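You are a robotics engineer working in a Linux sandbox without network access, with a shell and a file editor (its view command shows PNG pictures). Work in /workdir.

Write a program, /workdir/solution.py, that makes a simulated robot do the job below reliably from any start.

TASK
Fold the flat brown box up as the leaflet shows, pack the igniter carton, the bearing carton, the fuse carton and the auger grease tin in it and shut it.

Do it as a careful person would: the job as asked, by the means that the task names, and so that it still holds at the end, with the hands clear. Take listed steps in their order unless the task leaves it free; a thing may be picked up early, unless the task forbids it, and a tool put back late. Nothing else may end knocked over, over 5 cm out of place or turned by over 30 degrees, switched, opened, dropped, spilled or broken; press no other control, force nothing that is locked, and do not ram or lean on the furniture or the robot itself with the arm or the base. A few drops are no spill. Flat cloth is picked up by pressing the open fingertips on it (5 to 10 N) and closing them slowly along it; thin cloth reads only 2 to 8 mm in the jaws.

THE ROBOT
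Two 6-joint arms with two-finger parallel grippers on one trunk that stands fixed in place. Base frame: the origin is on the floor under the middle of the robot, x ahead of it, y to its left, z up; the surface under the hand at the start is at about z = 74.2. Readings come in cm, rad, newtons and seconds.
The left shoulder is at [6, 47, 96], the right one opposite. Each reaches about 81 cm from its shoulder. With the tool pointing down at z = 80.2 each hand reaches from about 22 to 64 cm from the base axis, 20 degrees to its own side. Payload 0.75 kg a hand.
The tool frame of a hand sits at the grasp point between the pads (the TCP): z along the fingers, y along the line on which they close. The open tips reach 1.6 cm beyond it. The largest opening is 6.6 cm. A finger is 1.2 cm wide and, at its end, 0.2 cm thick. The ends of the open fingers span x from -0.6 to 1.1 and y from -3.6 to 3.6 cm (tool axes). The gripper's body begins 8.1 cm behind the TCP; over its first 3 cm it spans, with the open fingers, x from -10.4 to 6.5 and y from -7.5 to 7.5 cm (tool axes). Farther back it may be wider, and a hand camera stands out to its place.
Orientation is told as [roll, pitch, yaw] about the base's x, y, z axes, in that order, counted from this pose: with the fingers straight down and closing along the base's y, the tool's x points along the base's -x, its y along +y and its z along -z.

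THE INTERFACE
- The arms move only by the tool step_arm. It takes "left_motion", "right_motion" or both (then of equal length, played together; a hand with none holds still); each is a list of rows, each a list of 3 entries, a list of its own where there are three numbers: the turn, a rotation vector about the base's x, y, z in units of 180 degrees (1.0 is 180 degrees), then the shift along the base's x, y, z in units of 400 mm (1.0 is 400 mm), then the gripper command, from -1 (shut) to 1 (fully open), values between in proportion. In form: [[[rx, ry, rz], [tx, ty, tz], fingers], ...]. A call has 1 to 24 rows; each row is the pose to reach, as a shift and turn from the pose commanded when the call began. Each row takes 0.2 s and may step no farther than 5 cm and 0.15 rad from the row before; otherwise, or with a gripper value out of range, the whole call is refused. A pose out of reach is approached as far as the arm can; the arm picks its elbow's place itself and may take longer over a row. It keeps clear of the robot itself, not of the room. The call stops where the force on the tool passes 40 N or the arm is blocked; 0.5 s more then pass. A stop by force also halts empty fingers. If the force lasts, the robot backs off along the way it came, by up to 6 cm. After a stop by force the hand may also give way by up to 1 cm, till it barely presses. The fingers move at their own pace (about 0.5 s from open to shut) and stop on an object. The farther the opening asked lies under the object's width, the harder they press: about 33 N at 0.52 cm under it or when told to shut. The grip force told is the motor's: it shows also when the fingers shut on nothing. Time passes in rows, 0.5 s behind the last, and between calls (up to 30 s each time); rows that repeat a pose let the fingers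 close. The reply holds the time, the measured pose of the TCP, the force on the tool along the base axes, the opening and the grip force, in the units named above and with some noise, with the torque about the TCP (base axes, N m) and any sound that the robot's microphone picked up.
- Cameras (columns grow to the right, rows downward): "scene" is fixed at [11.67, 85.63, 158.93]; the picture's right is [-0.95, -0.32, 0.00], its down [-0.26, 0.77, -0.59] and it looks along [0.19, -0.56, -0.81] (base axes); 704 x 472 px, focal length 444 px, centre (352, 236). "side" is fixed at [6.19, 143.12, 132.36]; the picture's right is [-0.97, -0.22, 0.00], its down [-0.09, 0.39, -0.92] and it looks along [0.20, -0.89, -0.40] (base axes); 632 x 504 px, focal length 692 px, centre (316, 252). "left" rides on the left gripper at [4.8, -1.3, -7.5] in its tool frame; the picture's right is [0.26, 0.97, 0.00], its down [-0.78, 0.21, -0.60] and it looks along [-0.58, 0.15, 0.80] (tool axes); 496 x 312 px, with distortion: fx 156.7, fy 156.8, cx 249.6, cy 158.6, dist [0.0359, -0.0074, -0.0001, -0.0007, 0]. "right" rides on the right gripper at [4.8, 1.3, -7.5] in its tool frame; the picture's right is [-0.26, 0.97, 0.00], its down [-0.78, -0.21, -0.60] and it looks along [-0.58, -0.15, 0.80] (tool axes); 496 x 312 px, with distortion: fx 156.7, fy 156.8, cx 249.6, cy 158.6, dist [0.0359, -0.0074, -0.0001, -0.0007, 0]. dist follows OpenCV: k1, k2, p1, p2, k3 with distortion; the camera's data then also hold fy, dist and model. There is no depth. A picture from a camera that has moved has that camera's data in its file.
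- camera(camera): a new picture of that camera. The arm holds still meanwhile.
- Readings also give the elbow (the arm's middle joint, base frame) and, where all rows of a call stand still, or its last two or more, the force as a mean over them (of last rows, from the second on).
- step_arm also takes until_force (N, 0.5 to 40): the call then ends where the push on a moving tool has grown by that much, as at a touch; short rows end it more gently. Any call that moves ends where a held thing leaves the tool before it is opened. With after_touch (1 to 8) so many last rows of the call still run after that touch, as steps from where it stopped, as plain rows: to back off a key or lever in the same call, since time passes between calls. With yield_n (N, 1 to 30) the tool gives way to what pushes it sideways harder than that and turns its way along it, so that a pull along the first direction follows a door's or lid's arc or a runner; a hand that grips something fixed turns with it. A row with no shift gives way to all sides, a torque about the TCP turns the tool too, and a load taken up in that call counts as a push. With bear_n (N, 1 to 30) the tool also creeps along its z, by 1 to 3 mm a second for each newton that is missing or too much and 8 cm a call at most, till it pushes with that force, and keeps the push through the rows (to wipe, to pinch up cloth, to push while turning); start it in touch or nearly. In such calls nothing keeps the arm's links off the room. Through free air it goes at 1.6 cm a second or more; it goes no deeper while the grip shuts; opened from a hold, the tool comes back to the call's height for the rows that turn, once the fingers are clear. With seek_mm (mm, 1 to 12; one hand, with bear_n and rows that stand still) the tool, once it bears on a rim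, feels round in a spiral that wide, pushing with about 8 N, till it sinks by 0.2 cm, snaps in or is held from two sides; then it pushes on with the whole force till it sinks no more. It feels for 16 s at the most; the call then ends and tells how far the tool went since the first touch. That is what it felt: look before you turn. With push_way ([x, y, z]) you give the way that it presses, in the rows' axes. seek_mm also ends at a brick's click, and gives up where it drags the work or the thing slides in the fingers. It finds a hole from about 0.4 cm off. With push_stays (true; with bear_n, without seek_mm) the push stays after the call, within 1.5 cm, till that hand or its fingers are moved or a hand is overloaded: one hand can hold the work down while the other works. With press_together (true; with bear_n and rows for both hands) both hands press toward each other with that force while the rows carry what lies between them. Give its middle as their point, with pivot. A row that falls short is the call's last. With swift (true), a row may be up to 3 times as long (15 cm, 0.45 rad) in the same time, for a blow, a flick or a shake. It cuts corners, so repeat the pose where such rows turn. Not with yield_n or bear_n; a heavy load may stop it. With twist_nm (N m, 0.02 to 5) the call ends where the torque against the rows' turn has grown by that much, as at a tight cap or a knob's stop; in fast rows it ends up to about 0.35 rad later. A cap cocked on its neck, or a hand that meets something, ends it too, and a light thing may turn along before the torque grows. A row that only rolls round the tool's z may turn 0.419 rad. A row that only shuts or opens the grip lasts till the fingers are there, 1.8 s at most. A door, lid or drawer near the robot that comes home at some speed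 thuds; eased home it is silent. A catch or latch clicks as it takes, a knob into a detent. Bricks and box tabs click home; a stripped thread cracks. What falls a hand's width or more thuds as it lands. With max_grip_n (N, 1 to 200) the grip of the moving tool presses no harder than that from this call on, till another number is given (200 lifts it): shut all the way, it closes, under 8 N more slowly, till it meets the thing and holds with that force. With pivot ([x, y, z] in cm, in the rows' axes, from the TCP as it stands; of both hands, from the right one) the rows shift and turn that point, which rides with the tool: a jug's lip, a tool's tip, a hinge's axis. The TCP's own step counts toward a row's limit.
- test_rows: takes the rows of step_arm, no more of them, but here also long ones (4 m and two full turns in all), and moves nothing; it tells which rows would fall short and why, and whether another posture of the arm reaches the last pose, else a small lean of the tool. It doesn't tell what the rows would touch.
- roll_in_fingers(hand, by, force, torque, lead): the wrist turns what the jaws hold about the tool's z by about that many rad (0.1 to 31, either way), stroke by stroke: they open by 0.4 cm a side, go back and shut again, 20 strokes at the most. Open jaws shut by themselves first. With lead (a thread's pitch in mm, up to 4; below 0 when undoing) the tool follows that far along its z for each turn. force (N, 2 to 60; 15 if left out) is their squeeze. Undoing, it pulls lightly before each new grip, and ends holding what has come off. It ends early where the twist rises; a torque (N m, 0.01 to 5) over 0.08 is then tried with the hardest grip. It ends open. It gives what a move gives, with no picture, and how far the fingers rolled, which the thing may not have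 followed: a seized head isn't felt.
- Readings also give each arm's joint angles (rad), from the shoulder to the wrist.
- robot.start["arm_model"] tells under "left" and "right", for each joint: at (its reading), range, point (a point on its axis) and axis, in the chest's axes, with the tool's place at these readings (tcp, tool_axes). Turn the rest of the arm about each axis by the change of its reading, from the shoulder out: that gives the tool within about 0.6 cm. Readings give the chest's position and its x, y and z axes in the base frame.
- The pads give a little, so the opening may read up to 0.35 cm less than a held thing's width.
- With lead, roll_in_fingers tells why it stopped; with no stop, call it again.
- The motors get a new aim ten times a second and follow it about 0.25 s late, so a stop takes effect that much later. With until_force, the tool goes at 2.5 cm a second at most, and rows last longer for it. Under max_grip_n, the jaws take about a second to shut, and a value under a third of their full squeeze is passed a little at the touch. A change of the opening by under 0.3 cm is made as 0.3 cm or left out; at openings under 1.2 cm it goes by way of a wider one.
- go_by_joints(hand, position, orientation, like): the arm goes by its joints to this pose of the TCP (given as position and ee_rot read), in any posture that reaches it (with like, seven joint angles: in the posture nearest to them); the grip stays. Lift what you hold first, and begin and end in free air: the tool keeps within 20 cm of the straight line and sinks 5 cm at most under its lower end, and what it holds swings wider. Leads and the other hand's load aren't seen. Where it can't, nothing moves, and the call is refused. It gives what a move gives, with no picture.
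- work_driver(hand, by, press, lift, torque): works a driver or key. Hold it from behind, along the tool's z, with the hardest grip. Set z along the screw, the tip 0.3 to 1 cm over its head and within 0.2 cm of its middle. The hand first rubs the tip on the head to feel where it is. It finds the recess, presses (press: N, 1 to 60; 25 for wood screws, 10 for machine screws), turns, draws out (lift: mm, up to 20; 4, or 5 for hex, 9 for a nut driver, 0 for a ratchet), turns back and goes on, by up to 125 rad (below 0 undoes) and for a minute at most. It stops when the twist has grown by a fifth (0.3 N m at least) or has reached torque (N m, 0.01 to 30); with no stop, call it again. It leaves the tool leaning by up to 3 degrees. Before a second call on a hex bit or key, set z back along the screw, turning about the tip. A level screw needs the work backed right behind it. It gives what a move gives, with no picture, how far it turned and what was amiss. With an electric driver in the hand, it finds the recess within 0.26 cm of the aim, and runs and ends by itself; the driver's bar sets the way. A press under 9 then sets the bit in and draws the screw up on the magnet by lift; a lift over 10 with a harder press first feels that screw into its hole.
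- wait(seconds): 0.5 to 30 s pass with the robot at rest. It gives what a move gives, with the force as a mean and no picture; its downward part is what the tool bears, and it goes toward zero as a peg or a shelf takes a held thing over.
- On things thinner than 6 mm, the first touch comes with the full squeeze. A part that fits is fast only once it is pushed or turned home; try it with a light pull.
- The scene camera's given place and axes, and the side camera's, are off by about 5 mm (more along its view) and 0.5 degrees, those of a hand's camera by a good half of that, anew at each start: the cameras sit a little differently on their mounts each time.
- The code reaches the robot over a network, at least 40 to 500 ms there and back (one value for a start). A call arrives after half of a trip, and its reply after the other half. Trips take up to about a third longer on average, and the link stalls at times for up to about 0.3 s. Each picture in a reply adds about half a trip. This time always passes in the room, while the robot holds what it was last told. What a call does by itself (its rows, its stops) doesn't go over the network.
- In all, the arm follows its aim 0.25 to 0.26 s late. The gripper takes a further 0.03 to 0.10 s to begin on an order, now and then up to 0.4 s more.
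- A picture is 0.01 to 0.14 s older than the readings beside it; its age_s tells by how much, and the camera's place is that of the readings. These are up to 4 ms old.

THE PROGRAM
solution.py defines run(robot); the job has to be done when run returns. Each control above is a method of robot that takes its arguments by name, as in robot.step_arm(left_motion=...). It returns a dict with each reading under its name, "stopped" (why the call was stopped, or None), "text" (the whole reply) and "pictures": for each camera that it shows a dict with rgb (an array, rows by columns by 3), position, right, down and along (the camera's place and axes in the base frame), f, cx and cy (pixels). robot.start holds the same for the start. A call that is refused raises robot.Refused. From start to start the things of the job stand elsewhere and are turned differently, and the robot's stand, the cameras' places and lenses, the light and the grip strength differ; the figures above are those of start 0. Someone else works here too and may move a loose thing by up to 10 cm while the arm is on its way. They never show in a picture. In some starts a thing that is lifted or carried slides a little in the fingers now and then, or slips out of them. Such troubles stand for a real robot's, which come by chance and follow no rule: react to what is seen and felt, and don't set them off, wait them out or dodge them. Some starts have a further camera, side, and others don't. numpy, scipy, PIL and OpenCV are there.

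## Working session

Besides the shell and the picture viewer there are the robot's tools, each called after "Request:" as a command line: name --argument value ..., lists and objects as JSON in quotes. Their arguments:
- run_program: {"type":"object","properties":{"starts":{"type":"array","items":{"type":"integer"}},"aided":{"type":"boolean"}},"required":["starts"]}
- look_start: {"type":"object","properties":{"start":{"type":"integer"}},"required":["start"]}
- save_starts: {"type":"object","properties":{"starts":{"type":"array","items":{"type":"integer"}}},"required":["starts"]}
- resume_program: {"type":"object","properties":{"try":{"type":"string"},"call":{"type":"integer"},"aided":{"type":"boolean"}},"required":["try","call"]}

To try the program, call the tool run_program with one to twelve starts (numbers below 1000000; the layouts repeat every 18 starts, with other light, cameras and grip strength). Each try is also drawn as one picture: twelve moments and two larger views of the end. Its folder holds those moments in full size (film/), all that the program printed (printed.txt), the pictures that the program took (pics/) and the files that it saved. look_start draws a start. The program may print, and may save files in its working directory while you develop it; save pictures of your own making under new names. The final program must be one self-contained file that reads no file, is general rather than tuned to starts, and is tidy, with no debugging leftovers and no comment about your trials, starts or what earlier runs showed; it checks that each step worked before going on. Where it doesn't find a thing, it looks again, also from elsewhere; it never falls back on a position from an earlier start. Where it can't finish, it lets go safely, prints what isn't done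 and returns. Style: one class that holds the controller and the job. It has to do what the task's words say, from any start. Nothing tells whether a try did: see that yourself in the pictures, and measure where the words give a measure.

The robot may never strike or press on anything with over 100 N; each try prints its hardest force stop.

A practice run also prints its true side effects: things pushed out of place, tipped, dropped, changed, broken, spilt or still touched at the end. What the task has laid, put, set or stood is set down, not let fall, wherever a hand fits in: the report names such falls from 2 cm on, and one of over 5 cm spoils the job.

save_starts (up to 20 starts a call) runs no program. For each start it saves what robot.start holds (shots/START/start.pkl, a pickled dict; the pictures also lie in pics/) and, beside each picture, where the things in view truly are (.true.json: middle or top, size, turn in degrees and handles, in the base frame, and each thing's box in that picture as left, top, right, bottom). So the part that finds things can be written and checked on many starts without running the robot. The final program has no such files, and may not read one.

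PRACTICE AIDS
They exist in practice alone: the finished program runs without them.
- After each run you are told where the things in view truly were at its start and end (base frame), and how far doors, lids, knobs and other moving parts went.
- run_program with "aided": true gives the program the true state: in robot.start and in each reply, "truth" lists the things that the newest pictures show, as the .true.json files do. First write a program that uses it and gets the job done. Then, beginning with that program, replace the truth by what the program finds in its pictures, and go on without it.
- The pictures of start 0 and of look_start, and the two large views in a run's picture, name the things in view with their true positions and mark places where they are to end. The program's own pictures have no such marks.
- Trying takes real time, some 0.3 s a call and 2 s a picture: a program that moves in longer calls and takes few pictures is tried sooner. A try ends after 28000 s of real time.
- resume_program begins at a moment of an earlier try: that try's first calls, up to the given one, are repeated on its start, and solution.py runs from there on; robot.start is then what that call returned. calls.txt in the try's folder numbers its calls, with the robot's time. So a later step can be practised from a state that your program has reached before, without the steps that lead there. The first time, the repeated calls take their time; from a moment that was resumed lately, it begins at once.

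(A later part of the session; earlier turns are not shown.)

```bash
cd /workdir && cat src/4_sides.py src/5_front.py src/9_tail.py
```

```text
class Part:
    # ---------------------------------------------------------------- shifting the box
    def station(self, x, y, clearance, leeway=0., box=None):
        """The place nearest to x and y, and hardly more than leeway nearer the robot, where the box is clear of the leaflet."""
        points = self.shape(np.r_[0, 0, 0, (self.box if box is None else box)[3:]])[0]
        points = points[(points[:, 0] > 9) & (points[:, 2] < TABLE + 1)][::3]
        places = [vec(x + dx, y + dy, yaw) for dx in np.arange(-4, 0.6, 0.25) for dy in (-4, -2, 0, 2, 4, 6) for yaw in range(-10, 11, 2)]
        places.sort(key=lambda p: 4 * max(0, x - leeway - p[0] + 0.08 * abs(p[2])) + np.abs(p - (x, y, 0)) @ (0.4, 0.25, 0.08))
        for place in places:
            if self.inside(self.leaflet, points @ rot(Z, place[2]).T + place).max() < -clearance:
                return place
        return vec(x - leeway - 1, y, 0)

    def reaches(self, hand, way):
        return self.joints_for(self.arms[hand], way.p, way.R) is not None

    def drag(self, place):
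        """Slide the flat blank under the fingertips; the right hand joins in where it can reach."""
        def finger(hand, point, push):
            return self.spot(point, tool(0) if hand == 'left' else tool(90, 25), grip=0, push=-push * Z)

        for _ in range(7):
            gap = place - self.box[:3]
            if np.all(np.abs(gap) < (0.7, 1.5, 3)):
                return
            u = np.clip(31 - self.box[0], 0, 5)
            both = self.reaches('right', finger('right', (u, -12, -1), 0))
            points = {'left': (u, 6, CARD), 'right': (u, -12, CARD)} if both else {'left': (u, 4, CARD)}
            self.approach(lambda: {hand: finger(hand, point, 0) for hand, point in points.items()}, gaps=(3, 0.7), max_grip_n=200)
            gap = place - self.box[:3]
            self.bear(**{hand: finger(hand, point, 11) for hand, point in points.items()})
            points, start = {hand: self.tip(hand) for hand in points}, self.box[:3].copy()
            self.box[:3] += np.r_[1.05 * gap[:2] + 0.3 * unit(gap[:2]), both * (gap[2] + np.clip(gap[2], -3, 3))]
            self.move(**{hand: finger(hand, point, 11) for hand, point in points.items()}, step=2)
            self.move(**{hand: finger(hand, point + 4 * Z, 0) for hand, point in points.items()})
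            self.box[:3], self.doubt[:3] = (place if both else np.r_[place[:2], start[2] / 2]), 1 + np.abs(gap) / 5 + (0, 0, 8 * (not both))
            self.look(*HANDS, tune=True)
        raise Trouble('the flat box does not slide into place')

    def carry(self, hand, hold, place):
        """Slide the box to a place by a wall, at the waypoint hold(grip)."""
        for _ in range(3):
            if np.all(np.abs(place - self.box[:3]) < (0.6, 1.2, 2.5)):
                return
            self.approach(lambda: {hand: hold(4.5)}, gaps=(4, 0), height=7, max_grip_n=200)
            self.move(**{hand: hold(0)}, dwell=3)
            self.box[:3] = place
            self.move(**{hand: hold(0)}, step=2)
            self.move(**{hand: hold(4.5)}, dwell=2)
            self.move(**{hand: self.raised(hold(4.5), 4)})
            self.look(*HANDS)

    def far_wall(self, grip):
        """The left hand's hold on the far side wall, leaning in and away from what stands beyond."""
        return self.spot((9.45, 2, 2.6), tool(90, -22, 16), grip=grip)

    # ---------------------------------------------------------------- the sides
    def break_side(self, end):
        """Lift a flat side: both hands pinch from its edge to the floor, tilt, take a deeper hold in turn and bend it."""
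        m = 1 if end == 'far' else -1
        pivots = {'left': vec(m * 9.1, 5.5, CARD), 'right': vec(m * 9.1, -6, CARD)}

        def pinch(hands, tilt, width=None, rise=0., grip=None, push=19):
            leans = {'left': 0, 'right': np.interp(tilt, [9, 42], [25, 17]) if m > 0 else 25}
            return {hand: self.spot(pivots[hand] + rise * Z, tool(90, leans[hand], m * tilt), -m * X,
                                    width or self.arms[hand].width, grip, -push * (rise == 0) * Z) for hand in hands}

        def shut(hands, force):
            self.bear(**pinch(hands, -2.5, OPEN))
            pivots.update({hand: self.tip(hand) for hand in hands})
            self.move(**pinch(hands, -2.5, 6.0, grip=4.1), max_grip_n=force, dwell=5)

        self.approach(lambda: pinch(HANDS, -2.5, OPEN, grip=OPEN))
        shut(HANDS, 9)
        self.move(**pinch(HANDS, 5), swing=0.04)
        for hand in HANDS:
            self.move(**pinch([hand], 5, OPEN, grip=OPEN), dwell=2)
            shut([hand], 11)
        for tilt in (9, 24):
            self.move(**pinch(HANDS, tilt), swing=0.05)
            pivots.update({hand: vec(m * (15.0 - self.arms[hand].width - 0.3), *pivots[hand][1:]) for hand in HANDS})
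        self.move(**pinch(['right'], 24), max_grip_n=16)
        self.move(**pinch(['left'], 24, OPEN, grip=OPEN), dwell=2)
        self.move(**pinch(['right'], 42), swing=0.05)
        self.move(**pinch(['right'], 42, OPEN, grip=OPEN, push=8), dwell=2)
        self.move(*([pinch([hand], 0, OPEN, rise)[hand] for rise in (0.3, 8)] for hand in HANDS))
        self.expect(end + ' side', 18, 10)
        self.look(*HANDS)

    def sweep_side(self, end):
        """With the floor held down, bend a side far enough over for it to spring back upright."""
        m, name = 1 if end == 'far' else -1, end + ' side'

        def hold():
            return self.spot((0, 5, CARD), tool(-90, -35), grip=0, push=-15 * Z)

        def finger(u, height, push=(0, 0, 0)):
            return self.spot((m * u, -4.5, height), tool(90, 28, m * np.interp(u, [10, 15], [0, 2])), m * X, OPEN, OPEN, push)

        def beside():
            c, s = cs(self.angle(name))
            return finger(11.35 + 4.93 * c, max(0.4, 4.93 * s - 1.8))

        def bend(angle, push=0):
            (c, s), r, drop = cs(angle), np.interp(angle, [80, 120], [4.93, 4.0]), np.interp(angle, [80, 120], [1.6, 0])
            return finger(10.15 + r * c + 0.15 * s, max(0.4, 0.15 + r * s - 0.15 * c - drop),
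                          (-m * push * (s if angle > 90 else 1), 0, push * min(c, 0)))

        self.approach(lambda: {'left': hold(), 'right': beside()}, max_grip_n=200)
        self.bear(left=hold())
        start, top = self.angle(name), 146
        self.move(right=[beside(), bend(start, 6)], step=0.5)
        self.move(right=[bend(angle, 6) for angle in np.linspace(start, top, int(top - start) // 6 + 2)[1:]], step=0.7)
        for _ in range(3):
            u, _, height = self.tip('right')
            short = 147 - np.degrees(np.arctan2(height - 0.15, m * u - 10.15))
            if short > 2:
                top = min(top + short + 1, 170)
                self.move(right=bend(top, 6), step=0.5)
        self.call('wait', seconds=4)
        self.move(right=[bend(top), bend(130), bend(115), finger(13, 7)])
        self.move(left=self.here('left', 3 * Z))
        self.expect(name, 85, 10)
        for ear in (' front ear', ' back ear'):
            self.expect(end + ear, -13, 10)
        self.look(*HANDS)

    def fold_side(self, end):
        name = end + ' side'
        self.attempt(f'lifting the {name}', lambda: self.break_side(end), lambda: self.angle(name) > 11, 4)
        self.attempt(f'folding the {name}', lambda: self.sweep_side(end), lambda: self.angle(name) > 78)
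class Part:
    # ---------------------------------------------------------------- the ears and the front wall
    def hold_floor(self, hand, v, R):
        def hold():
            return {hand: self.spot((0, v, CARD), R, grip=0, push=-15 * Z)}

        self.approach(hold, gaps=(3, 0.7), height=7, max_grip_n=200)
        self.bear(**hold())

    def bend_ear(self, name):
        """Walk an ear round with one finger, then squeeze it toward its side wall with the other."""
        m, e = 1 if 'far' in name else -1, 1 if 'back' in name else -1
        hand, top = ('left', 165) if e > 0 else ('right', 158)

        def finger(angle, which, width=None, gap=0., height=0.8, push=0):
            c, s = cs(angle)
            out, tilt = vec(m * c, e * s, 0), np.interp(angle, [0, 40], [10, 0])
            point = vec(m * 10.2, e * 9.35, height + tilt / 9) + 4.3 * vec(-m * s, e * c, 0) + (0.55 * abs(s) + 0.15 + gap) * out
            if width is None:
                width = 10.3 - m * point[0] + np.interp(angle, [100, 140], [1.4, 0])
            return self.spot(point, tool(-90 * e, -24 * e, m * tilt), which * m * X, width, width, -push * out)

        start = min(self.angle(name), -10)
        self.approach(lambda: {hand: finger(start, 1, 6, 2)}, gaps=(4.5, 0), height=7)
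        self.move(**{hand: [finger(angle, 1, np.interp(angle, [30, 80], [6, 4]), push=4) for angle in np.linspace(start, 80, 9)]
                     + [finger(80, 1, width, push=4) for width in (2.6, 1.3, 0)]
                     + [finger(80, -1, width, push=4) for width in (1.4, 2.8, 4.2, 5.6)]}, step=1.5)
        for angles in (np.linspace(80, 125, 5), np.linspace(125, top, 5)):
            self.move(**{hand: [finger(angle, -1, push=3 * (angle < 130)) for angle in angles]}, step=1.5)
        self.move(**{hand: [finger(angle, -1) for angle in (150, 135, 120, 100)]
                     + [finger(80, -1, 5.6, 1, height) for height in (0.8, 7)]}, step=1.5)
        self.expect(name, 83, 30)
        self.look(hand)

    def fold_ears(self, which):
        names = [f'{end} {which} ear' for end in ('far', 'near')]

        def bend_both():
            holder = ('left', 4, tool(-90, -32)) if which == 'front' else ('right', -2, tool(0, 20))
            self.hold_floor(*holder)
            for name in names:
                if self.angle(name) < 55:
                    self.bend_ear(name)
            self.move(**{holder[0]: self.here(holder[0], 7 * Z)}, free=holder[:1])

        self.attempt(f'folding the {which} ears', bend_both, lambda: min(map(self.angle, names)) > 55)
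        for name in names:
            self.expect(name, 85, 0)

    def front_slope(self):
        return self.angle('front') + (self.angle('rim') + self.angle('inner')) / 2

    def lift_front(self):
        """Tilt the blank by a side wall, get a finger under the front panels and bend them up."""
        def wall(grip, tilt=0, push=0):
            return self.spot((10.35, -1, 2.8 + 36.4 * np.tan(np.radians(tilt))), tool(90, -25 - tilt), grip=grip, push=-push * Z)

        def finger(angle, push=0, gap=0):
            (c, s), lean = cs(angle), np.interp(angle, [12, 60], [35, 20])
            point = (5.5, -9.15 - 10.4 * c + 2 * cs(lean + 3)[1] - gap, 0.15 + 10.4 * s - 2 * cs(lean + 3)[0])
            return self.spot(point, tool(0, lean), -Y, 5, 5, push * vec(0, s, c))

        self.approach(lambda: {'left': wall(3.5), 'right': finger(10, gap=3.5)}, gaps=(4, 0))
        self.move(wall(0), max_grip_n=25, dwell=4)
        self.move(wall(0, 3.5))
        self.move(right=finger(10), step=1)
        self.move(wall(0, 0, 12))
        self.move(right=[finger(angle, 4) for angle in np.linspace(10, 75, 10)[1:]], step=2)
        self.move(right=[finger(angle) for angle in (60, 45, 30)] + [finger(25, gap=4)], step=2)
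        self.move(wall(3), dwell=3)
        self.move(self.here('left', 5 * Z))
        for name, angle, doubt in (('front', 30, 12), ('rim', 0, 3), ('inner', 0, 4)):
            self.expect(name, angle, doubt)
        self.look(*HANDS)

    def roll_front(self):
        """Push the front wall upright, and with one finger behind it roll its inner wall over with the other."""
        def low(angle, gap=0):
            c, s = cs(angle)
            return self.spot((0, -9.45 - 10 * c - gap, 10 * s - 1.65), tool(0, 28), Y, 1.5, 1.5, (0, 4 * (gap == 0), 0))

        def roll(angle, grip=None):
            (c, s), (c2, s2) = cs(angle), cs(min(0.7 * angle, 90))
            lean, r = np.interp(angle, [90, 115, 135, 160], [28, 24, 13, 0]), np.interp(angle, [90, 125], [3.6, 4.1])
            v, height = -9.15 + 0.68 * s2 + r * s - 0.15 * c, 5.05 + 0.68 * c2 + r * c + 0.15 * s
            width = np.interp(angle, [0, 40, 70], [1.5, 0.8, 0.1]) + (v + 9.3) / cs(lean)[0]
            push = np.interp(angle, [0, 30, 110, 140, 170, 180], [3, 5, 7, 10, 10, 4]) * (vec(0, c, -s) if angle < 90 else -Z)
            return self.spot((0, v, height), tool(0, lean), Y, width, width if grip is None else grip, push)

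        self.hold_floor('left', 3, tool(90, -32))
        self.approach(lambda: {'right': low(self.front_slope(), 3)}, gaps=(4, 0), height=11)
        self.move(right=[low(angle) for angle in np.linspace(self.front_slope(), 85, 6)] + [roll(0)], step=1.5)
        for first, last in ((10, 90), (100, 130), (140, 150), (160, 160), (170, 170), (180, 180)):
            self.move(right=[roll(angle) for angle in range(first, last + 1, 10)], step=1)
        self.move(right=roll(180, 0), dwell=3)
        self.move(right=self.here('right', grip=3), dwell=2)
        self.move(right=self.here('right', 7 * Z), free=['right'])
        self.move(left=self.here('left', 7 * Z), free=['left'])
        for name, angle, doubt in (('front', 90, 12), ('rim', 75, 15), ('inner', 100, 30)):
            self.expect(name, angle, doubt)
        self.look(*HANDS)

    def click_tabs(self):
        """Stroke down the double wall with the jaws just about it, till its tabs click into the floor."""
        def jaws(height, grip, push=0):
            return self.spot((0, -8.8, height), tool(0), grip=grip, push=-push * Z)

        before = self.clicks
        self.approach(lambda: {'right': jaws(2.2, 2.5)}, gaps=(5.5, 2, 0), height=7, max_grip_n=200)
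        for width in (0.95, 0.85, 0.75, 0.6):
            self.move(right=jaws(2.2, width), dwell=4)
            self.move(right=jaws(1, width, 14), step=0.3, dwell=3)
            self.move(right=jaws(1, 2.5), dwell=2)
            if self.clicks >= before + 2:
                break
            self.move(right=jaws(2.2, 2.5))
        self.move(right=jaws(7.5, 2.5), free=['right'])
        self.latched = self.clicks >= before + 2

    def fold_front(self):
        self.attempt('lifting the front wall', self.lift_front, lambda: self.front_slope() > 20)
        self.attempt('rolling the front wall over', self.roll_front, lambda: self.angle('rim') + self.angle('inner') > 150)
        self.attempt('clicking the tabs home', self.click_tabs, lambda: self.latched)
        for name, angle in (('front', 90), ('rim', 82), ('inner', 98)):
            self.expect(name, angle, 0)

    def front_wall(self, grip, height=2.5, tilt=0, push=0):
        """The right hand's hold on the finished front wall, by which it may tip the box toward itself."""
        c, s = cs(tilt)
        return self.spot((0, -9.3 + 0.5 * c - height * s, 0.5 * s + height * c), tool(0, 1 + tilt), grip=grip, push=-push * Z)
class Part:
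    # ---------------------------------------------------------------- the job
    def attempt(self, what, step, done, tries=3):
        """Repeat a step till it is seen to be done."""
        for _ in range(tries):
            if done():
                return
            try:
                step()
            except Trouble as trouble:
                self.recover(trouble)
        if not done():
            raise Trouble(f'{what} did not succeed')

    def recover(self, trouble):
        self.back_off()
        self.look(*HANDS)

    def prepare(self):
        self.survey()
        standing = np.where(np.equal(STATE, 'far side'), 90., 0)
        self.stations = {'far': self.station(32.5, 7.3, 4, 3), 'near': self.station(40.3, 5, 0.7, 0, standing)}
        self.free_line = min(-19, self.stations['near'][1] - 22.5)

    def far_side(self):
        self.drag(self.stations['far'])
        self.calibrate()
        self.fold_side('far')

    def near_side(self):
        self.carry('left', self.far_wall, self.stations['near'])
        self.fold_side('near')

    def front_ears(self):
        self.carry('left', self.far_wall, self.station(35.5, 7, 1.5, 0.5))
        self.fold_ears('front')

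    def run(self):
        self.prepare()
```

```bash
cd /workdir && cat job.py
```

```text
from dev import *
class Job(DevMix,Core):
    def tip(s,h):
        p,R=s.true_pose(s.arms[h]); return p+R@s.arms[h].touch
    def drag(s,x,y,yaw,v=(8,-8),tol=.6):
        def hands(push,z=.3): return dict(left=s.spot((0,v[0],z),tool(-90,-25),grip=0,push=(0,0,-push)),right=s.spot((0,v[1],z),tool(90,25),grip=0,push=(0,0,-push)))
        for k in range(3):
            d=vec(x,y,74.2)-s.origin; da=yaw-np.degrees(rotvec(s.axes)[2])
            if np.linalg.norm(d)<tol and abs(da)<tol*4: break
            s.approach(**hands(0),gaps=(3,.7),height=9 if k==0 else 3); s.move(**hands(6))
            s.origin=s.origin+1.15*d+unit(d)*.4; s.axes=rot(Z,1.4*da)@s.axes
            s.move(**hands(6),step=3); s.move(**hands(0,4)); s.sync(); s.show('left','drag')
    def start_side(s,m):
        n='right side' if m>0 else 'left side'; inward=vec(-m,0,0); lean=25 if m>0 else 28
        def pa(t,w,z=.3,grip=None,P=0): return s.spot((m*9,5.5,z),tool(90,0,m*t),inward,w,grip,(0,0,-P))
        def pb(t,w,z=.3,grip=None,P=0): return s.spot((m*9,-6,z),tool(90,lean,m*t),inward,w,grip,(0,0,-P))
        for tr in range(3):
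            s.approach(left=pa(-2.5,OPEN,grip=OPEN),right=pb(-1.5,OPEN,1.5,grip=OPEN))
            s.move(left=pa(-2.5,OPEN,P=20)); s.move(left=pa(-2.5,6.05,grip=0,P=20),max_grip_n=9,dwell=5); w=s.arms['left'].width
            s.move(left=pa(5,w,P=20),swing=0.05); s.show('left','lift')
            if s.ang(n)>4:
                s.move(right=pb(-1.5,OPEN,P=20)); s.move(right=pb(-1.5,5.9,grip=0,P=20),max_grip_n=14,dwell=5); w=s.arms['right'].width
                s.move(left=pa(5,OPEN,grip=OPEN,P=20),dwell=2); s.show('right','A open'); w=s.arms['right'].width
                if s.ang(n)>4: break
            s.move(left=pa(0,OPEN,3),right=pb(0,OPEN,3)); s.sync()
        else: raise RuntimeError('no lift')
        s.move(left=[pa(0,OPEN,.5),pa(0,OPEN,8),s.spot((0,14,10),tool(90))])
        s.move(right=pb(42,w,P=20),swing=0.06); s.show('right','45')
        s.move(right=pb(42,OPEN,grip=OPEN,P=8),dwell=2); s.move(right=[pb(0,OPEN,.5),pb(0,OPEN,8)]); s.sync(); s.show('right','rel')
    def sweep_side(s,m,top=170):
        n='right side' if m>0 else 'left side'; out=vec(m,0,0)
        def hold(P): return s.spot((0,5,.3),tool(-90,-35,0),grip=0,push=(0,0,-P))
        def at(x,z,F=(0,0,0)): return s.spot((m*x,-4.5,z),tool(90,28,m*np.interp(x,[10,15],[0,4])),out,OPEN,OPEN,F)
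        def push(a,F=0):
            c,si=cs(a); r=np.interp(a,[80,120],[4.93,4.0]); drop=np.interp(a,[80,120],[1.6,0])
            return at(10.15+r*c+.15*si,max(0,.15+r*si-.15*c-drop),(-m*F*(si if a>90 else 1),0,F*min(c,0)))
        a=s.ang(n); c,si=cs(a)
        first=at(10.15+4.93*c+1.2,max(0,4.93*si-1.8))
        s.approach(left=hold(0),right=first,max_grip_n=200); s.move(left=hold(20),right=first); s.sync()
        s.move(right=[first,push(a,6)],step=.5); s.show('right','edge')
        a0=a
        for a in list(range(45,top,25))+[top]:
            s.move(right=[push(x,6) for x in np.linspace(a0,a,5)],step=.7); s.show('right',a); a0=a
        s.call('wait',seconds=3)
        s.move(right=[push(top),push(top-30),push(120),at(13,7)]); s.show('right','rel')
        s.move(left=s.here('left',(0,0,3))); s.sync()
    def holder(s,hand,P,v=None,flip=False):
        e=1 if hand=='left' else -1
        return s.spot((0,4*e if v is None else v,.3),tool(90*e if flip else -90*e,-32*e),grip=0,push=(0,0,-P))
    def ears(s,e,top=162):
        hand,other=('right','left') if e<0 else ('left','right')
        if e<0: s.approach(**{other:s.holder(other,0)},gaps=(3,.7),max_grip_n=200); s.move(**{other:s.holder(other,15)}); s.sync()
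        for m in (1,-1):
            side=('right' if m>0 else 'left'); n=side+(' front' if e<0 else ' back')+' ear'
            def at(a,finger,w,gap=0,z=.8,F=0,r=4.3):
                c,si=cs(a); d,nrm=vec(-m*si,e*c,0),vec(m*c,e*si,0)
                p=vec(m*10.2,e*8.8,z)+r*d+(.55*abs(si)+.15+gap)*nrm+e*.55*Y
                w=w if w is not None else 10.3-m*p[0]+np.interp(a,[100,140],[1.4,0])
                return s.spot(p,tool(-90*e,-24*e),finger*m*X,w,w,-F*nrm)
            a=s.ang(n)
            s.approach(**{hand:at(a,1,4,1.)},gaps=(5.5,1.5,0),height=7)
            s.move(**{hand:[at(x,1,4,F=4) for x in np.linspace(a,80,8)]+[at(80,1,w,F=4) for w in (2.6,1.3,0)]+[at(80,-1,w,F=4) for w in (1.4,2.8,4.2,5.6)]},step=1.5); s.show(hand,80); a=80
            for a1 in (125,top):
                s.move(**{hand:[at(x,-1,None,F=3*(x<130)) for x in np.linspace(a,a1,5)]},step=1.5); s.show(hand,a1); a=a1
            s.move(**{hand:[at(x,-1,None) for x in (150,135,120,100)]+[at(80,-1,5.6,1),at(80,-1,5.6,1,7)]},step=1.5); s.sync(); s.show(hand,'rel')
    def front_lift(s,top=75):
        def wall(grip,tilt=0,P=0,width=0):
            w=s.spot((10.35,-1,2.8+36.4*np.tan(np.radians(tilt))),tool(90,-25-tilt),grip=grip,push=(0,0,-P)); return w
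        def at(a,F=0,gap=0):
            c,si=cs(a); L=np.interp(a,[12,60],[35,20]); drop=2.0
            return s.spot((5.5,-9.15-10.4*c+drop*cs(L+3)[1]-gap,.15+10.4*si-drop*cs(L+3)[0]),tool(0,L),-Y,5,5,F*vec(0,si,c))
        s.move(left=s.here('left',(0,0,3)))
        s.approach(left=wall(3.5),right=at(10,gap=3.5),gaps=(4,0)); s.move(left=wall(0),max_grip_n=25,dwell=4); s.show('left','grip')
        s.move(left=wall(0,3.5)); s.show('left','tilt'); s.log(s.seen['inner wall']['centre'])
        s.move(right=at(10),step=1); s.show('right','under')
        s.move(left=wall(0,0,12)); s.show('left','down'); a=10
        for a1 in (30,50,top):
            s.move(right=[at(x,4) for x in np.linspace(a,a1,4)[1:]],step=2); s.show('right',a1); a=a1
        s.move(right=[at(x) for x in (60,45,30)]+[at(25,gap=4)],step=2); s.show('right','rel')
        s.move(left=[wall(3),wall(3)],dwell=2); s.move(left=s.here('left',(0,0,5))); s.sync()
        s.approach(left=s.holder('left',0,3,True),gaps=(3,.7),max_grip_n=200,height=7); s.move(left=s.holder('left',20,3,True)); s.sync(); s.show('left','hold')
    def front_roll(s):
        def low(a,gap=0):
            c,si=cs(a); return s.spot((0,-9.15-10*c-.3-gap,.15+10*si-1.8),tool(0,28),Y,1.5,1.5,(0,4*(gap==0),0))
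        def at(t,grip=None):
            c,si=cs(t); c2,s2=cs(min(t*.7,90)); L=np.interp(t,[90,115,135,160],[28,24,13,0]); r=np.interp(t,[90,125],[3.6,4.1])
            v,z=-9.15+.68*s2+r*si-.15*c,5.05+.68*c2+r*c+.15*si
            w=np.interp(t,[0,40,70],[1.5,.8,.1])+(v+9.3)/cs(L)[0]
            F=np.interp(t,[0,30,110,140,170,180],[3,5,7,10,10,4])
            return s.spot((0,v,z),tool(0,L),Y,w,w if grip is None else grip,F*vec(0,c,-si) if t<90 else -F*Z)
        a=s.ang('front wall')+(s.ang('wall top')+s.ang('inner wall'))/2
        assert a>20
        s.move(right=[s.here('right',(0,-2,0)),low(a,3)],free=['right'])
        s.move(right=[low(x) for x in np.linspace(a,85,6)]+[at(0)],step=1.5); s.show('right',0); t=0
        for t1 in (90,130,150,160,170,180):
            s.move(right=[at(x) for x in np.arange(t+10,t1+1,10)],step=1); s.show('right',t1); t=t1
        s.move(right=at(180,0),dwell=3); s.show('right','squeeze'); s.call('camera',camera='right'); s.call('camera',camera='left')
        s.move(right=s.here('right',grip=3),dwell=2); s.show('right','open')
        s.move(right=s.here('right',(0,0,7))); s.show('right','up'); s.call('camera',camera='right')
    def front(s,grip,P=0,tilt=0,z=1):
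        c,si=cs(tilt)
        return s.spot((0,-9.3+.5*c-z*si,.5*si+z*c),tool(0,1+tilt),grip=grip,push=(0,0,-P))
    def carry(s,x,y,yaw):
        s.approach(right=s.front(3,z=2.5),gaps=(4,0),height=7,max_grip_n=200); s.move(right=s.front(0,z=2.5),dwell=3)
        s.origin=vec(x,y,74.2); s.axes=rot(Z,yaw); s.move(right=s.front(0,z=2.5),step=2); s.move(right=s.front(3,z=2.5),dwell=2); s.move(right=s.front(3,z=7)); s.sync(); s.show('right','carried')
    def floor(s,P): return s.spot((0,-2,.3),tool(0,20),grip=0,push=(0,0,-P))
    def hold_floor(s):
        s.approach(right=s.floor(0),gaps=(3,.7),height=7,max_grip_n=200); s.move(right=s.floor(20)); s.sync(); s.show('right','hold')
    def lid_frame(s,b=None,l=None):
        b=s.ang('back wall') if b is None else b; l=s.ang('lid') if l is None else l
        return vec(0,9.15,.15)+4.94*vec(0,*cs(b)),vec(0,*cs(b+l)),vec(0,*cs(b+l+90))
    def raise_lid(s):
        def at(b,l,gap=0,drop=2.5):
            o,d,n=s.lid_frame(b,l); e=o+21.3*d; L=np.interp(b+l,[10,60,120],[35,25,15])
            return s.spot(e+vec(0,gap-drop*cs(L+3)[1],-drop*cs(L+3)[0]),tool(0,-L),Y,OPEN,OPEN)
        s.move(right=s.here('right',(0,0,7)))
        s.approach(right=s.front(3),left=at(4,4,5),gaps=(5.5,2,0),height=7); s.move(right=s.front(0),dwell=3)
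        for t in (10,16):
            s.move(right=s.front(0,6,t)); s.show('right',t); s.call('camera',camera='scene'); s.log([t['name'][15:] for t in s.reply['truth']])
        s.move(left=at(4,4),step=1); s.show('left','under')
        s.move(right=s.front(0,6)); s.move(right=s.front(3),dwell=2); s.show('right','down'); s.move(right=s.front(3,z=7)); s.sync(); s.hold_floor()
        a=4
        for a1 in (20,35,50,65):
            s.move(left=[at(x,x*.8) for x in np.linspace(a,a1,4)[1:]],step=2); s.call('camera',camera='scene'); s.show('left',a1); a=a1
    def lid_release(s):
        def at(b,l,gap=0,drop=2.5):
            o,d,n=s.lid_frame(b,l); e=o+21.3*d; L=np.interp(b+l,[10,60,120],[35,25,15])
            return s.spot(e+vec(0,gap-drop*cs(L+3)[1],-drop*cs(L+3)[0]),tool(0,-L),Y,OPEN,OPEN)
        s.move(left=[at(b,l) for b,l in((85,15),(70,12),(55,10),(42,8))]+[at(42,8,2),at(42,8,2,-4)],step=2); s.call('wait',seconds=3); s.call('camera',camera='scene'); s.show('left','rel')
    def grasp(s,point,z,y,grip=None):
        z=unit(z); y=unit(y-z*(y@z)); R=s.axes@np.column_stack([np.cross(y,z),y,z]); touch=vec(0,0,1.6)
        return SimpleNamespace(p=s.origin+s.axes@point-R@touch,R=R,touch=touch,grip=grip,push=np.zeros(3),q=None)
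    def wing(s,m,top=118,beta=22):
        s.look(); o,d,n=s.lid_frame()
        def at(a,grip=None,back=0):
            c,si=cs(a); w=m*X*c+n*si; z=-cs(beta)[0]*d-cs(beta)[1]*w
            return s.grasp(o+m*9.67*X+13*d+1.9*w-back*z,z,-(n*c-m*X*si),grip)
        s.travel(left=at(0,OPEN,6),height=22); s.move(left=at(0,OPEN,0),free=['left']); s.move(left=at(0,.45),dwell=3); s.show('left','pinch'); a=0
        for a1 in (top,):
            s.move(left=[at(x) for x in np.linspace(a,a1,9)[1:]]); s.show('left',a1); a=a1
        s.move(left=[at(x) for x in np.linspace(a,65,6)[1:]]); s.move(left=at(65,3),dwell=2); s.move(left=at(65,3,10)); s.call('camera',camera='scene'); s.show('left','rel')
    def flap(s,top=120):
        s.look()
        b0,l0=s.ang('back wall'),s.ang('lid')
        def at(a,grip=None,back=0):
            f=np.interp(a,[50,top],[1,.6]); o,d,n=s.lid_frame(b0*f,l0*f)
            c,si=cs(a); w=d*c+n*si
            return s.grasp(o+17.31*d+(1.7+back)*w,-w,-(n*c-d*si),grip)
        s.travel(left=at(0,OPEN,6),height=24); s.move(left=at(0,OPEN,0),free=['left']); s.move(left=at(0,0),dwell=3); s.show('left','pinch'); a=0
        for a1 in (45,90,top):
            s.move(left=[at(x) for x in np.linspace(a,a1,4)[1:]]); s.show('left',a1); a=a1
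        s.move(left=[at(x) for x in np.linspace(a,65,6)[1:]]); s.move(left=at(65,3),dwell=2); s.move(left=at(65,3,6)); s.call('camera',camera='scene'); s.show('left','rel')
    def rim(s,P,dv=0,z=5.25,u=0,L=32): return s.spot((u,-8.55+dv,z),tool(0,L),grip=0,push=(0,0,-P))
    def pose(s,point,R,y=0,grip=None,push=(0,0,0)):
        R=s.axes@R; touch=vec(0,y,1.6)
        return SimpleNamespace(p=s.origin+s.axes@vec(*point)-R@touch,R=R,touch=touch,grip=grip,push=s.axes@vec(*push),q=None)
    def crush(s,m,last=1.0):
        o,d,n=s.lid_frame(); out=m*X
        def at(a,slack=0,back=0,grip=None):
            c,si=cs(a); B=(9.67+3.2*c+np.interp(a,[60,120,160],[.5,.5,0]))*out+(3.2*si+np.interp(a,[60,120],[-.2,.3]))*n
            A=6.7*out-np.interp(a,[60,150],[.6,.15])*n; y=unit(B-A); A=A-slack*y*.8; B=B+slack*y*.2
            return s.grasp(o+(13.3+back)*d+(A+B)/2,-d,-y,min(OPEN,np.linalg.norm(B-A)) if grip is None else grip)
        s.move(left=at(62,1.2,11),free=['left']); s.move(left=at(62,1.2),free=['left']); s.show('left','in'); a=62
        for a1 in (90,120,160):
            s.move(left=[at(x) for x in np.linspace(a,a1,5)[1:]],step=1); s.show('left',a1); a=a1
        s.move(left=at(165,grip=last),dwell=3); s.show('left','end')
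        s.move(left=[at(x) for x in (150,135,120,105,90)]+[at(80,1.5)]); s.move(left=at(80,1.5,11)); s.call('camera',camera='scene'); s.show('left','rel')
    def pusher(s,b,l,back=0,P=0):
        o,d,n=s.lid_frame(b,l); R=tool(-90,-np.interp(b+l,[45,120,170],[55,50,35]))
        return s.pose(o+np.interp(b+l,[100,150],[15,11])*d-(.6+back)*n,R,0,0,P*n)
    def close1(s):
        s.look(); b,l=s.ang('back wall'),s.ang('lid')
        s.move(right=s.here('right',(0,0,7))); first=s.pusher(b,l,1); first.p=first.p+8*s.axes@Y
        s.approach(right=s.rim(0,L=35),left=first,gaps=(2,.5),height=16); s.move(right=s.rim(15,L=35)); s.show('right','rim')
        s.move(left=[s.pusher(*x) for x in ((b,l),(35,10),(50,12),(70,12),(88,14),(90,25),(90,32))],step=2); s.call('camera',camera='scene'); s.show('left',32)
    def close2(s):
        for l in (42,55):
            s.move(left=s.pusher(90,l,P=2),step=1); s.allcams(); s.show('left',l)
        s.move(right=[s.rim(0,L=35),s.rim(0,-6,9,L=35),s.rim(0,-12,9,L=35)])
        for l in (65,72,80,86,90):
            s.move(left=s.pusher(90,l,P=3),step=1); s.allcams(); s.show('left',l)
        s.move(left=s.pusher(90,90,-.6,P=12),step=1,dwell=4); s.allcams(); s.show('left','press')
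    def close3(s):
        s.move(left=s.pusher(90,90,2),step=.5); s.allcams(); s.show('left','up')
        s.move(left=s.here('left',(0,5,12))); s.call('wait',seconds=5); s.allcams(); s.show('left','clear')
    def look(s):
        need={'back wall','lid','box'}
        for cam in ('scene','side','left','right'):
            r=s.call('camera',camera=cam); need-={t['name'].replace('flat brown box ','').replace('flat brown box','box') for t in r['truth']}
            if not need: break
        if need: s.log('stale',need)
        s.origin=vec(*s.seen['box']['centre'][:2],74.2); s.axes=rot(Z,s.seen['box']['yaw'])
    def squeeze(s,m):
        s.look(); o,d,n=s.lid_frame(); out=m*X
        def at(r,h,gap,roll=0,back=0):
            c,si=cs(roll*abs(m)); y=n*c+out*si
            p=(13.3+back)*d+(9.67+r)*out+1.15*(c*out-si*n) if m else (17.31+r+back)*d
            return s.grasp(o+p+h*n-gap/2*y,-d,-y,gap)
        s.move(left=at(3,2.55,4.6,0,9),free=['left']); s.move(left=at(3,2.55,4.6),free=['left']); s.show('left','in')
        path=[(-.9,2.8,4.6,0),(-1.1,2.9,4.4,28),(-2.3,2.1,2.5,12),(-3,1,1.15,0),(-3.1,.15,0,0)]
        for p in path:
            s.move(left=at(*p),step=.5,dwell=1 if p[2] else 4); s.call('camera',camera='scene'); s.show('left',p)
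        s.call('camera',camera='left')
        s.move(left=[at(*p) for p in path[-2::-1]]+[at(1.5,2.8,4.6)],step=1); s.move(left=at(1.5,2.8,4.6,0,9)); s.call('camera',camera='scene'); s.show('left','rel')
    def allcams(s):
        for cam in ('scene','side','left','right'): s.call('camera',camera=cam)
    def squeeze_flap(s):
        s.look(); o,d,n=s.lid_frame(); end=o+17.31*d; o=vec(0,14.09,.15)
        k=(end-o)@d; t=k-np.sqrt(k*k-(end-o)@(end-o)+17.31**2); end=end-t*d; d0,n0=d,n; d=unit(end-o); n=np.cross(X,d); s.log('seat',t,end)
        def at(r,h,gap,pitch=0):
            c,si=cs(pitch); y=n*c+d*si
            return s.grasp(end+r*d+h*n-gap/2*y,-d*c+n*si,-y,gap)
        s.move(left=at(t+4.5,7,5,-55),free=['left']); s.move(left=at(t+4,2.1+(t+3)*d0@n,5,-55),free=['left']); s.show('left','in')
        path=[(1.5,2.2,5,-55),(-.2,2.7,5,-55),(-.9,2.8,4.8,-20),(-1.1,2.8,4.,20),(-2.2,2.1,2.5,12),(-2.9,1,1.15,0),(-3,.15,0,0)]
        for p in path:
            s.move(left=at(*p),step=.5,dwell=1 if p[2] else 4); s.allcams(); s.show('left',p)
        s.move(left=[at(*p) for p in path[-2:2:-1]]+[at(0,3,5)],step=1); s.move(left=at(8,2.8,5)); s.allcams(); s.show('left','rel')
    def pusher(s,b,l,back=0,P=0):
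        o,d,n=s.lid_frame(b,l); R=tool(-90,-np.interp(b+l,[45,120,170],[55,50,50]))
        return s.pose(o+np.interp(b+l,[90,140],[14,8])*d-(.6+back)*n,R,0,0,P*n)
    def corner(s,l,a,slack=0,back=0,ra=2.6,rb=2.7,P=0):
        o,d,n=s.lid_frame(90,l); end=o+17.31*d; c,si=cs(a)
        A=end-ra*d-.15*n; B=end+rb*(c*d+si*n)+.15*(si*d-c*n); y=unit(A-B); B=B-slack*y; z=np.cross(y,X)
        w=s.grasp((A+B)/2-back*z,z,y,np.linalg.norm(A-B)); w.push=s.axes@(P*n); return w
    def shut1(s):
        s.look(); b,l=s.ang('back wall'),s.ang('lid')
        s.move(right=s.here('right',(0,0,7))); first=s.pusher(b,l,1); first.p=first.p+8*s.axes@Y
        s.approach(right=s.rim(0,L=42),left=first,gaps=(2,.5),height=16); s.move(right=s.rim(15,L=42)); s.show('right','rim')
        s.move(left=[s.pusher(*x) for x in ((b,l),(35,10),(50,12),(70,12),(88,14),(90,25),(90,32),(90,42),(90,52))],step=2); s.allcams(); s.show('left',52)
        s.move(right=[s.rim(0,L=42),s.rim(0,-6,8,L=42),s.rim(0,-9,12,L=42)],free=['right'])
        s.move(left=[s.pusher(90,l,P=2) for l in (60,66)],step=1); s.allcams(); s.look(); s.show('left',66)
    def shut2(s):
        s.move(right=[s.corner(66,55,1.5,7),s.corner(66,55,1.5,3)],free=['right']); s.move(right=s.corner(70,55,1.3),step=1); s.allcams(); s.show('right','over')
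        def stop(gap,z): return s.pose((0,9.3+.6+gap,z),tool(-90,-30),0,OPEN)
        s.move(left=[s.pusher(90,66,2),stop(2.5,8),stop(1.5,3)],free=['left']); s.move(left=stop(-.1,3),step=.5); s.allcams(); s.show('left','stop')
        s.move(right=[s.corner(70,55)]+[s.corner(70,a) for a in (70,85,97,107)],step=.6); s.allcams(); s.show('right','bent')
        s.move(right=s.corner(79,107),step=.5); s.allcams(); s.show('right','in')
    def shut3(s):
        s.move(right=[s.corner(79.5,85),s.corner(80,55,1),s.corner(86,55,1.3)],step=.6); s.allcams(); s.show('right','down')
        s.move(right=s.corner(93,55,1.3,P=8),step=.5,dwell=4); s.allcams(); s.show('right','home')
        s.move(right=s.here('right',(0,-2,8)),left=s.here('left',(0,4,8)),step=1); s.allcams(); s.show('right','clear')
        for i in range(2): s.call('wait',seconds=30); s.allcams(); s.show('right','later')
```

```bash
cd /workdir && cat dev.py solution.py tx.py dry.py L.sh build.py mont.py
```

```text
import pickle,time,traceback,sys
from full import *
np.set_printoptions(precision=2,suppress=True,linewidth=200)
NAMES={'front':'front wall','rim':'wall top','inner':'inner wall','back':'back wall','lid':'lid','flap':'lid flap'}
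for a,b in(('far','right'),('near','left')): NAMES.update({a+' side':b+' side',a+' front ear':b+' front ear',a+' back ear':b+' back ear',a+' wing':b+' lid wing'})
SHORT=dict(zip(STATE,'x y yaw FW WT IW BW L LF fS fFE fBE fW nS nFE nBE nW'.split()))
class Dev(BoxPacker):
    def dev(s,resume=None):
        s.out=open('log.txt','w'); s.n=0; s.seen={}; s.shown={}; s.t0=time.time()
        if resume: s.__dict__.update(pickle.load(open('/workdir/runs/%s/state_%d.pkl'%resume,'rb')))
        s.note(s.reply); return s
    def save(s,tag=''):
        pickle.dump({k:v for k,v in s.__dict__.items() if k not in('robot','out','reply','t0','shown','survey_views','plain','owner')},open('state_%d.pkl'%s.n,'wb')); s.log('==',tag,'saved',s.n,'clock',s.reply.get('clock'),'real',round(time.time()-s.t0))
    def log(s,*a): print(*a,file=s.out,flush=True)
    def note(s,r):
        for t in r.get('truth',[]): s.seen[t['name'].replace('flat brown box ','').replace('flat brown box','box')]=dict(t,n=s.n)
    def call(s,name,**k):
        r=super().call(name,**k); s.n+=1; s.note(r)
        extra=[l for l in r['text'].split('\n') if l and not l.startswith(("stops so","left_",'right_','chest','clock','left joints','right joints','picture','camera'))]
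        print(s.n,name,sys._getframe(2).f_code.co_name,{h:(s.tipof(h).round(1).tolist(),s.arms[h].force.round().tolist(),s.arms[h].width) for h in HANDS},s.truths(),file=open('texts.txt','a'))
        if extra and name!='camera': s.log('   >>',s.n,' | '.join(extra)[:160])
        return r
    def tipof(s,h):
        a=s.arms[h]; p,R=s.true_pose(a); return s.axes.T@(p+R@a.touch-s.origin)
    def true_state(s):
        t=s.seen.get('box'); 
        if not t: return None
        yaw=t['yaw']
        for n,sg in(('front wall',-1),('back wall',1)):
            if n in s.seen:
                y=np.degrees(np.arctan2(sg*s.seen[n]['axis'][1],sg*s.seen[n]['axis'][0]))
                if abs(y-yaw)<1: yaw=(y+yaw)/2; break
        return np.array([*t['centre'][:2],yaw]+[s.seen.get(NAMES[n],{}).get('now',0) for n in STATE[3:]])
    def truths(s):
        T=s.true_state()
        return '' if T is None else ' '.join(f'{SHORT[n]}={v:.3g}' for n,v in zip(STATE,T) if abs(v)>.9)+f" tilt={s.seen['box']['tilt']}"*(s.seen['box']['tilt']>0)
    def compare(s,views,tag=''):
        T=s.true_state(); o=[]
        for i,n in enumerate(STATE[3:],3):
            stale='?' if T is not None and s.seen.get(NAMES[n],{}).get('n',0)<s.n-4 else ''
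            e=0 if T is None else s.box[i]-T[i]
            if abs(s.box[i]-s.shown.get(n,0))>3 or abs(e-s.shown.get(n+'e',0))>4 and not stale:
                o.append(f'{SHORT[n]}={s.box[i]:.0f}'+(f'~{s.doubt[i]:.0f}' if s.doubt[i]>2.5 else '')+(f'({T[i]:.0f}{stale})' if abs(e)>2.5 else '')); s.shown[n]=s.box[i]; s.shown[n+'e']=e
        s.log(f'#{s.n} {tag}',*s.box[:3].round(1),'' if T is None else 'e'+str((s.box[:3]-T[:3]).round(1)),f'q={s.borne_out(views):.2f}',*o)
    def fit(s,views,tune=False):
        before=s.box.copy(),s.doubt.copy(); ok=super().fit(views,tune); f=sys._getframe(1)
        while f.f_code.co_name in('look','watch','fit'): f=f.f_back
        T=s.true_state(); e=np.zeros(3) if T is None else s.box[:3]-T[:3]; last=getattr(s,'last_e',e); s.last_e=e
        if f.f_code.co_name!='approach' or not ok or np.any(np.abs(e-last)>(.3,.3,1)) or np.abs(s.box-before[0])[3:].max()>6 or np.abs(s.box-before[0])[:2].max()>1: s.compare(views,f.f_code.co_name+('' if ok else ' BAD'))
        pickle.dump(([(v.camera.name,v.q,v.K,v.rgb.astype('u1')) for v in views],before,s.box,s.errors,s.true_state()),open(f'fit_{s.n}.pkl','wb'))
        return ok
    def stages(s,*fs):
        try:
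            for f in fs:
                f=f if isinstance(f,tuple) else (f,)
                f[0](*f[1:]); s.save(f[0].__name__+str(f[1:] or ''))
        except Exception as e: s.log('FAILED',repr(e),[f'{f.name}:{f.lineno}' for f in traceback.extract_tb(e.__traceback__)[1:]]); s.log(s.truths())
    def recover(s,t):
        s.log('TROUBLE',s.n,str(t)[:90],[f'{f.name}:{f.lineno}' for f in traceback.extract_tb(t.__traceback__)[1:-1]],s.truths())
        if getattr(s,'strict',0): raise RuntimeError('strict')
        super().recover(t)
import sys; sys.path.insert(0,'/workdir')
from dev import *
def run(robot):
    s=Dev(robot).dev()
    s.stages(s.prepare,s.clear_the_table,s.far_side,s.near_side,s.front_ears,s.fold_front)
import sys,glob,re
d=sorted(glob.glob(f'/workdir/runs/{sys.argv[1]}*'))[-1]; a,b=int(sys.argv[2]),int(sys.argv[3]); hands=sys.argv[4] if len(sys.argv)>4 else 'lr'
last=None
for l in open(d+'/texts.txt'):
    m=re.match(r"(\d+) (\S+) (\S+) (\{.*\}) ?(.*)",l)
    if not m or not a<=int(m[1])<=b or m[2]=='camera': continue
    H=eval(m[4]); T=dict(x.split('=') for x in m[5].split()); ch=' '.join(f'{k}={v}' for k,v in T.items() if not last or last.get(k)!=v); last=T
    print(m[1],m[3][:9],*[h[0].upper()+' %.1f %.1f %.1f'%tuple(v[0])+' F%d,%d,%d'%tuple(v[1])+' w%.2f'%v[2] for h,v in H.items() if h[0] in hands],ch)
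"""Dry run of solution.py on a purely kinematic stand-in: catches reach and Python errors, and near misses."""
import sys,pickle,os,json,glob
sys.path.insert(0,'/workdir')
from dev import *
N=sys.argv[1:] or ['4']
class Fake:
    class Refused(Exception): pass
    def __init__(f,n):
        f.start=pickle.load(open(f'/workdir/shots/{n}/start.pkl','rb')); f.t=0; f.T={}; f.n=n
        for p in sorted(glob.glob(f'/workdir/shots/{n}/pics/*.true.json')):
            for t in json.load(open(p))['things']: f.T[t['name']]=t
    def rep(f):
        r=dict(f.start); r['pictures']={}; r['text']=''; r['stopped']=None; r['clock']=round(f.t,1); r['truth']=[]; r['heard']='click, click'
        for h,a in f.job.arms.items():
            q=np.zeros(7); q[JOINTS]=a.goal; r[h+'_joint angles']=q.tolist(); r[h+'_grip_width']=a.grip if a.grip>0 else f.hold
        return r
    hold=0
    def step_arm(f,**k):
        f.t+=.5+.2*max(len(v) for n,v in k.items() if n.endswith('motion'))
        if 'max_grip_n' in k and 'transfer' not in stack(): f.hold=5.9 if k['max_grip_n']<20 else .2
        return f.rep()
    def wait(f,seconds): f.t+=seconds; return f.rep()
def stack():
    f=sys._getframe(); o=[]
    while f: o.append(f.f_code.co_name); f=f.f_back
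    return o
od=Dev.dev
def d(s,resume=None):
    F.job=s; od(s,resume); s.out=sys.stdout; s.lim={}; s.near={}; s.pics=0; s.dry=s.strict=True
    if resume: s.reply=F.rep()
    return s
Dev.dev=d
def save(s,tag=''):
    print('==',tag,'calls',s.n,'pics',s.pics,'clock',round(F.t),*[h[0]+' j2<%d j3>%d j5>%d j4<%d j6<%d'%tuple(v) for h,v in s.lim.items()],*['%s %.1f %s'%(k,*v) for k,v in s.near.items()]); s.lim.clear(); s.near.clear()
Dev.save=save; Dev.learn=lambda *a:None
def views(s,*n): s.pics+=len(n) or 4; return []
Dev.views=views; Dev.fit=lambda s,*a,**k:True; Dev.borne_out=lambda *a:1.
def fb(s,v):
    t=F.T['flat brown box']; s.box[:3]=*t['centre'][:2],t['yaw']; F.pos={n:vec(*F.T[n]['centre'][:2],F.T[n]['yaw']) for n in GOODS}; return True
Dev.find_blank=fb
def mt(s,v):
    lo=min(p[1] for p in F.pos.values()); lo=min(-30,lo-9); s.table=np.float32([(21,lo),(80,lo),(80,60),(21,60)])
    t=F.T.get('box leaflet',dict(centre=(80,20),yaw=-90)); s.leaflet=np.float32(np.array(mirrored([(21,-9.6),(21,9.6)]))@rot(Z,t['yaw'])[:2,:2].T+t['centre'][:2])
Dev.map_table=mt
def fg(s,v,name,centre,half,rise=0):
    f=sys._getframe(1)
    if f.f_code.co_name=='transfer':
        F.hold=GOODS[name][1]
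        if half==12:
            p=f.f_locals['plan']; print('  >',name[:5],F.pos[name].round(),'->',p.target,p.hand,p.take) if p.take[1:]!=(0,0) or p.hand=='left' else 0; F.pos[name]=np.array(centre)
    return F.pos[name].copy()
Dev.find_good=fg
Dev.back_off=lambda s:(print('BACK OFF',repr(sys.exc_info()[1]),[f.name for f in traceback.extract_tb(sys.exc_info()[2])]),sys.exit())
om=BoxPacker.play
def play(s,aims,o):
    who=[n for n in stack()[2:] if n not in('travel','approach','look','move','bear')][0]
    def note(k,v,lim):
        if v<lim and v<s.near.get(k,(99,))[0]: s.near[k]=(v,who)
    for row in aims:
        P={}
        for h,a in s.arms.items():
            p,R,g=row.get(h,(*a.aim,a.grip)); P[h]=s.hand_points(SimpleNamespace(p=p,R=R),max(g,0)); b=P[h][84:]
            P[h]=np.vstack([P[h],[p-R[:,2]*k+R@e for k in(12,16,20) for e in(3*X,-3*X,3*Y,-3*Y)]])
            if h in row:
                if (b[:,2]<84.5).any(): note(h[0]+'stand',b[b[:,2]<84.5,0].min()-18,1)
                note(h[0]+'leaf',np.min(np.maximum(.36*(P[h][:,2]-TABLE)-s.inside(s.leaflet,P[h]),P[h][:,2]-101)) if hasattr(s,'leaflet') else 9,1.5)
        note('hands',np.linalg.norm(P['left'][:,None]-P['right'],axis=2).min(),4)
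    return om(s,aims,o)
Dev.play=play
of=BoxPacker.aim_for
def af(s,arm,q,*a):
    d=np.degrees(q); v=s.lim.get(arm.hand,[-99,999,999,0,0]); s.lim[arm.hand]=[max(v[0],d[1]),min(v[1],d[2]),min(v[2],d[4]),max(v[3],abs(d[3])),max(v[4],abs(d[5]))]
    return of(s,arm,q,*a)
Dev.aim_for=af
os.makedirs('/tmp/dry',exist_ok=True); os.chdir('/tmp/dry')
import solution
for n in N:
    print('START',n); F=Fake(n)
    try: solution.run(F)
    except SystemExit: pass
cd /workdir; for d in $(ls -d runs/* | tail -${1:-1}); do echo $d; cut -c1-${2:-230} $d/log.txt | sed 's/ clock None//; s/(the readings are from after the stop); the commanded pose is now the measured one//'; done
import glob,re
parts=[open(f).read() for f in sorted(glob.glob('/workdir/src/*.py'))]
s=parts[0].replace('class Part:','class BoxPacker:').rstrip()+'\n'
for p in parts[1:]: s+='\n'+p.split('class Part:\n',1)[1].rstrip()+'\n'
s+='\n\ndef run(robot):\n    BoxPacker(robot).run()\n'
open('/workdir/full.py','w').write(s)
import sys,glob
from PIL import Image, ImageDraw
# usage: mont.py cols scale [crop l,t,r,b] files...
cols=int(sys.argv[1]); sc=float(sys.argv[2]); fs=sys.argv[3:]; crop=None
if ',' in fs[0]: crop=tuple(map(int,fs[0].split(','))); fs=fs[1:]
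ims=[]
for f in fs:
    im=Image.open(f).convert('RGB')
    if crop and not f.endswith(('left.png','right.png')): im=im.crop(crop)
    if f.endswith(('left.png','right.png')): im=im.rotate(180)
    im=im.resize((int(im.width*sc),int(im.height*sc)),Image.LANCZOS).point(lambda v:int(255*(v/255)**0.75))
    ImageDraw.Draw(im).text((3,3),f.split('/')[-1][:-4],fill=(255,255,0)); ims.append(im)
w=max(i.width for i in ims);h=max(i.height for i in ims)
M=Image.new('RGB',(w*cols,h*((len(ims)+cols-1)//cols)))
for i,im in enumerate(ims): M.paste(im,((i%cols)*w,(i//cols)*h))
M.save('/workdir/pics/a.png'); print(M.size)
```

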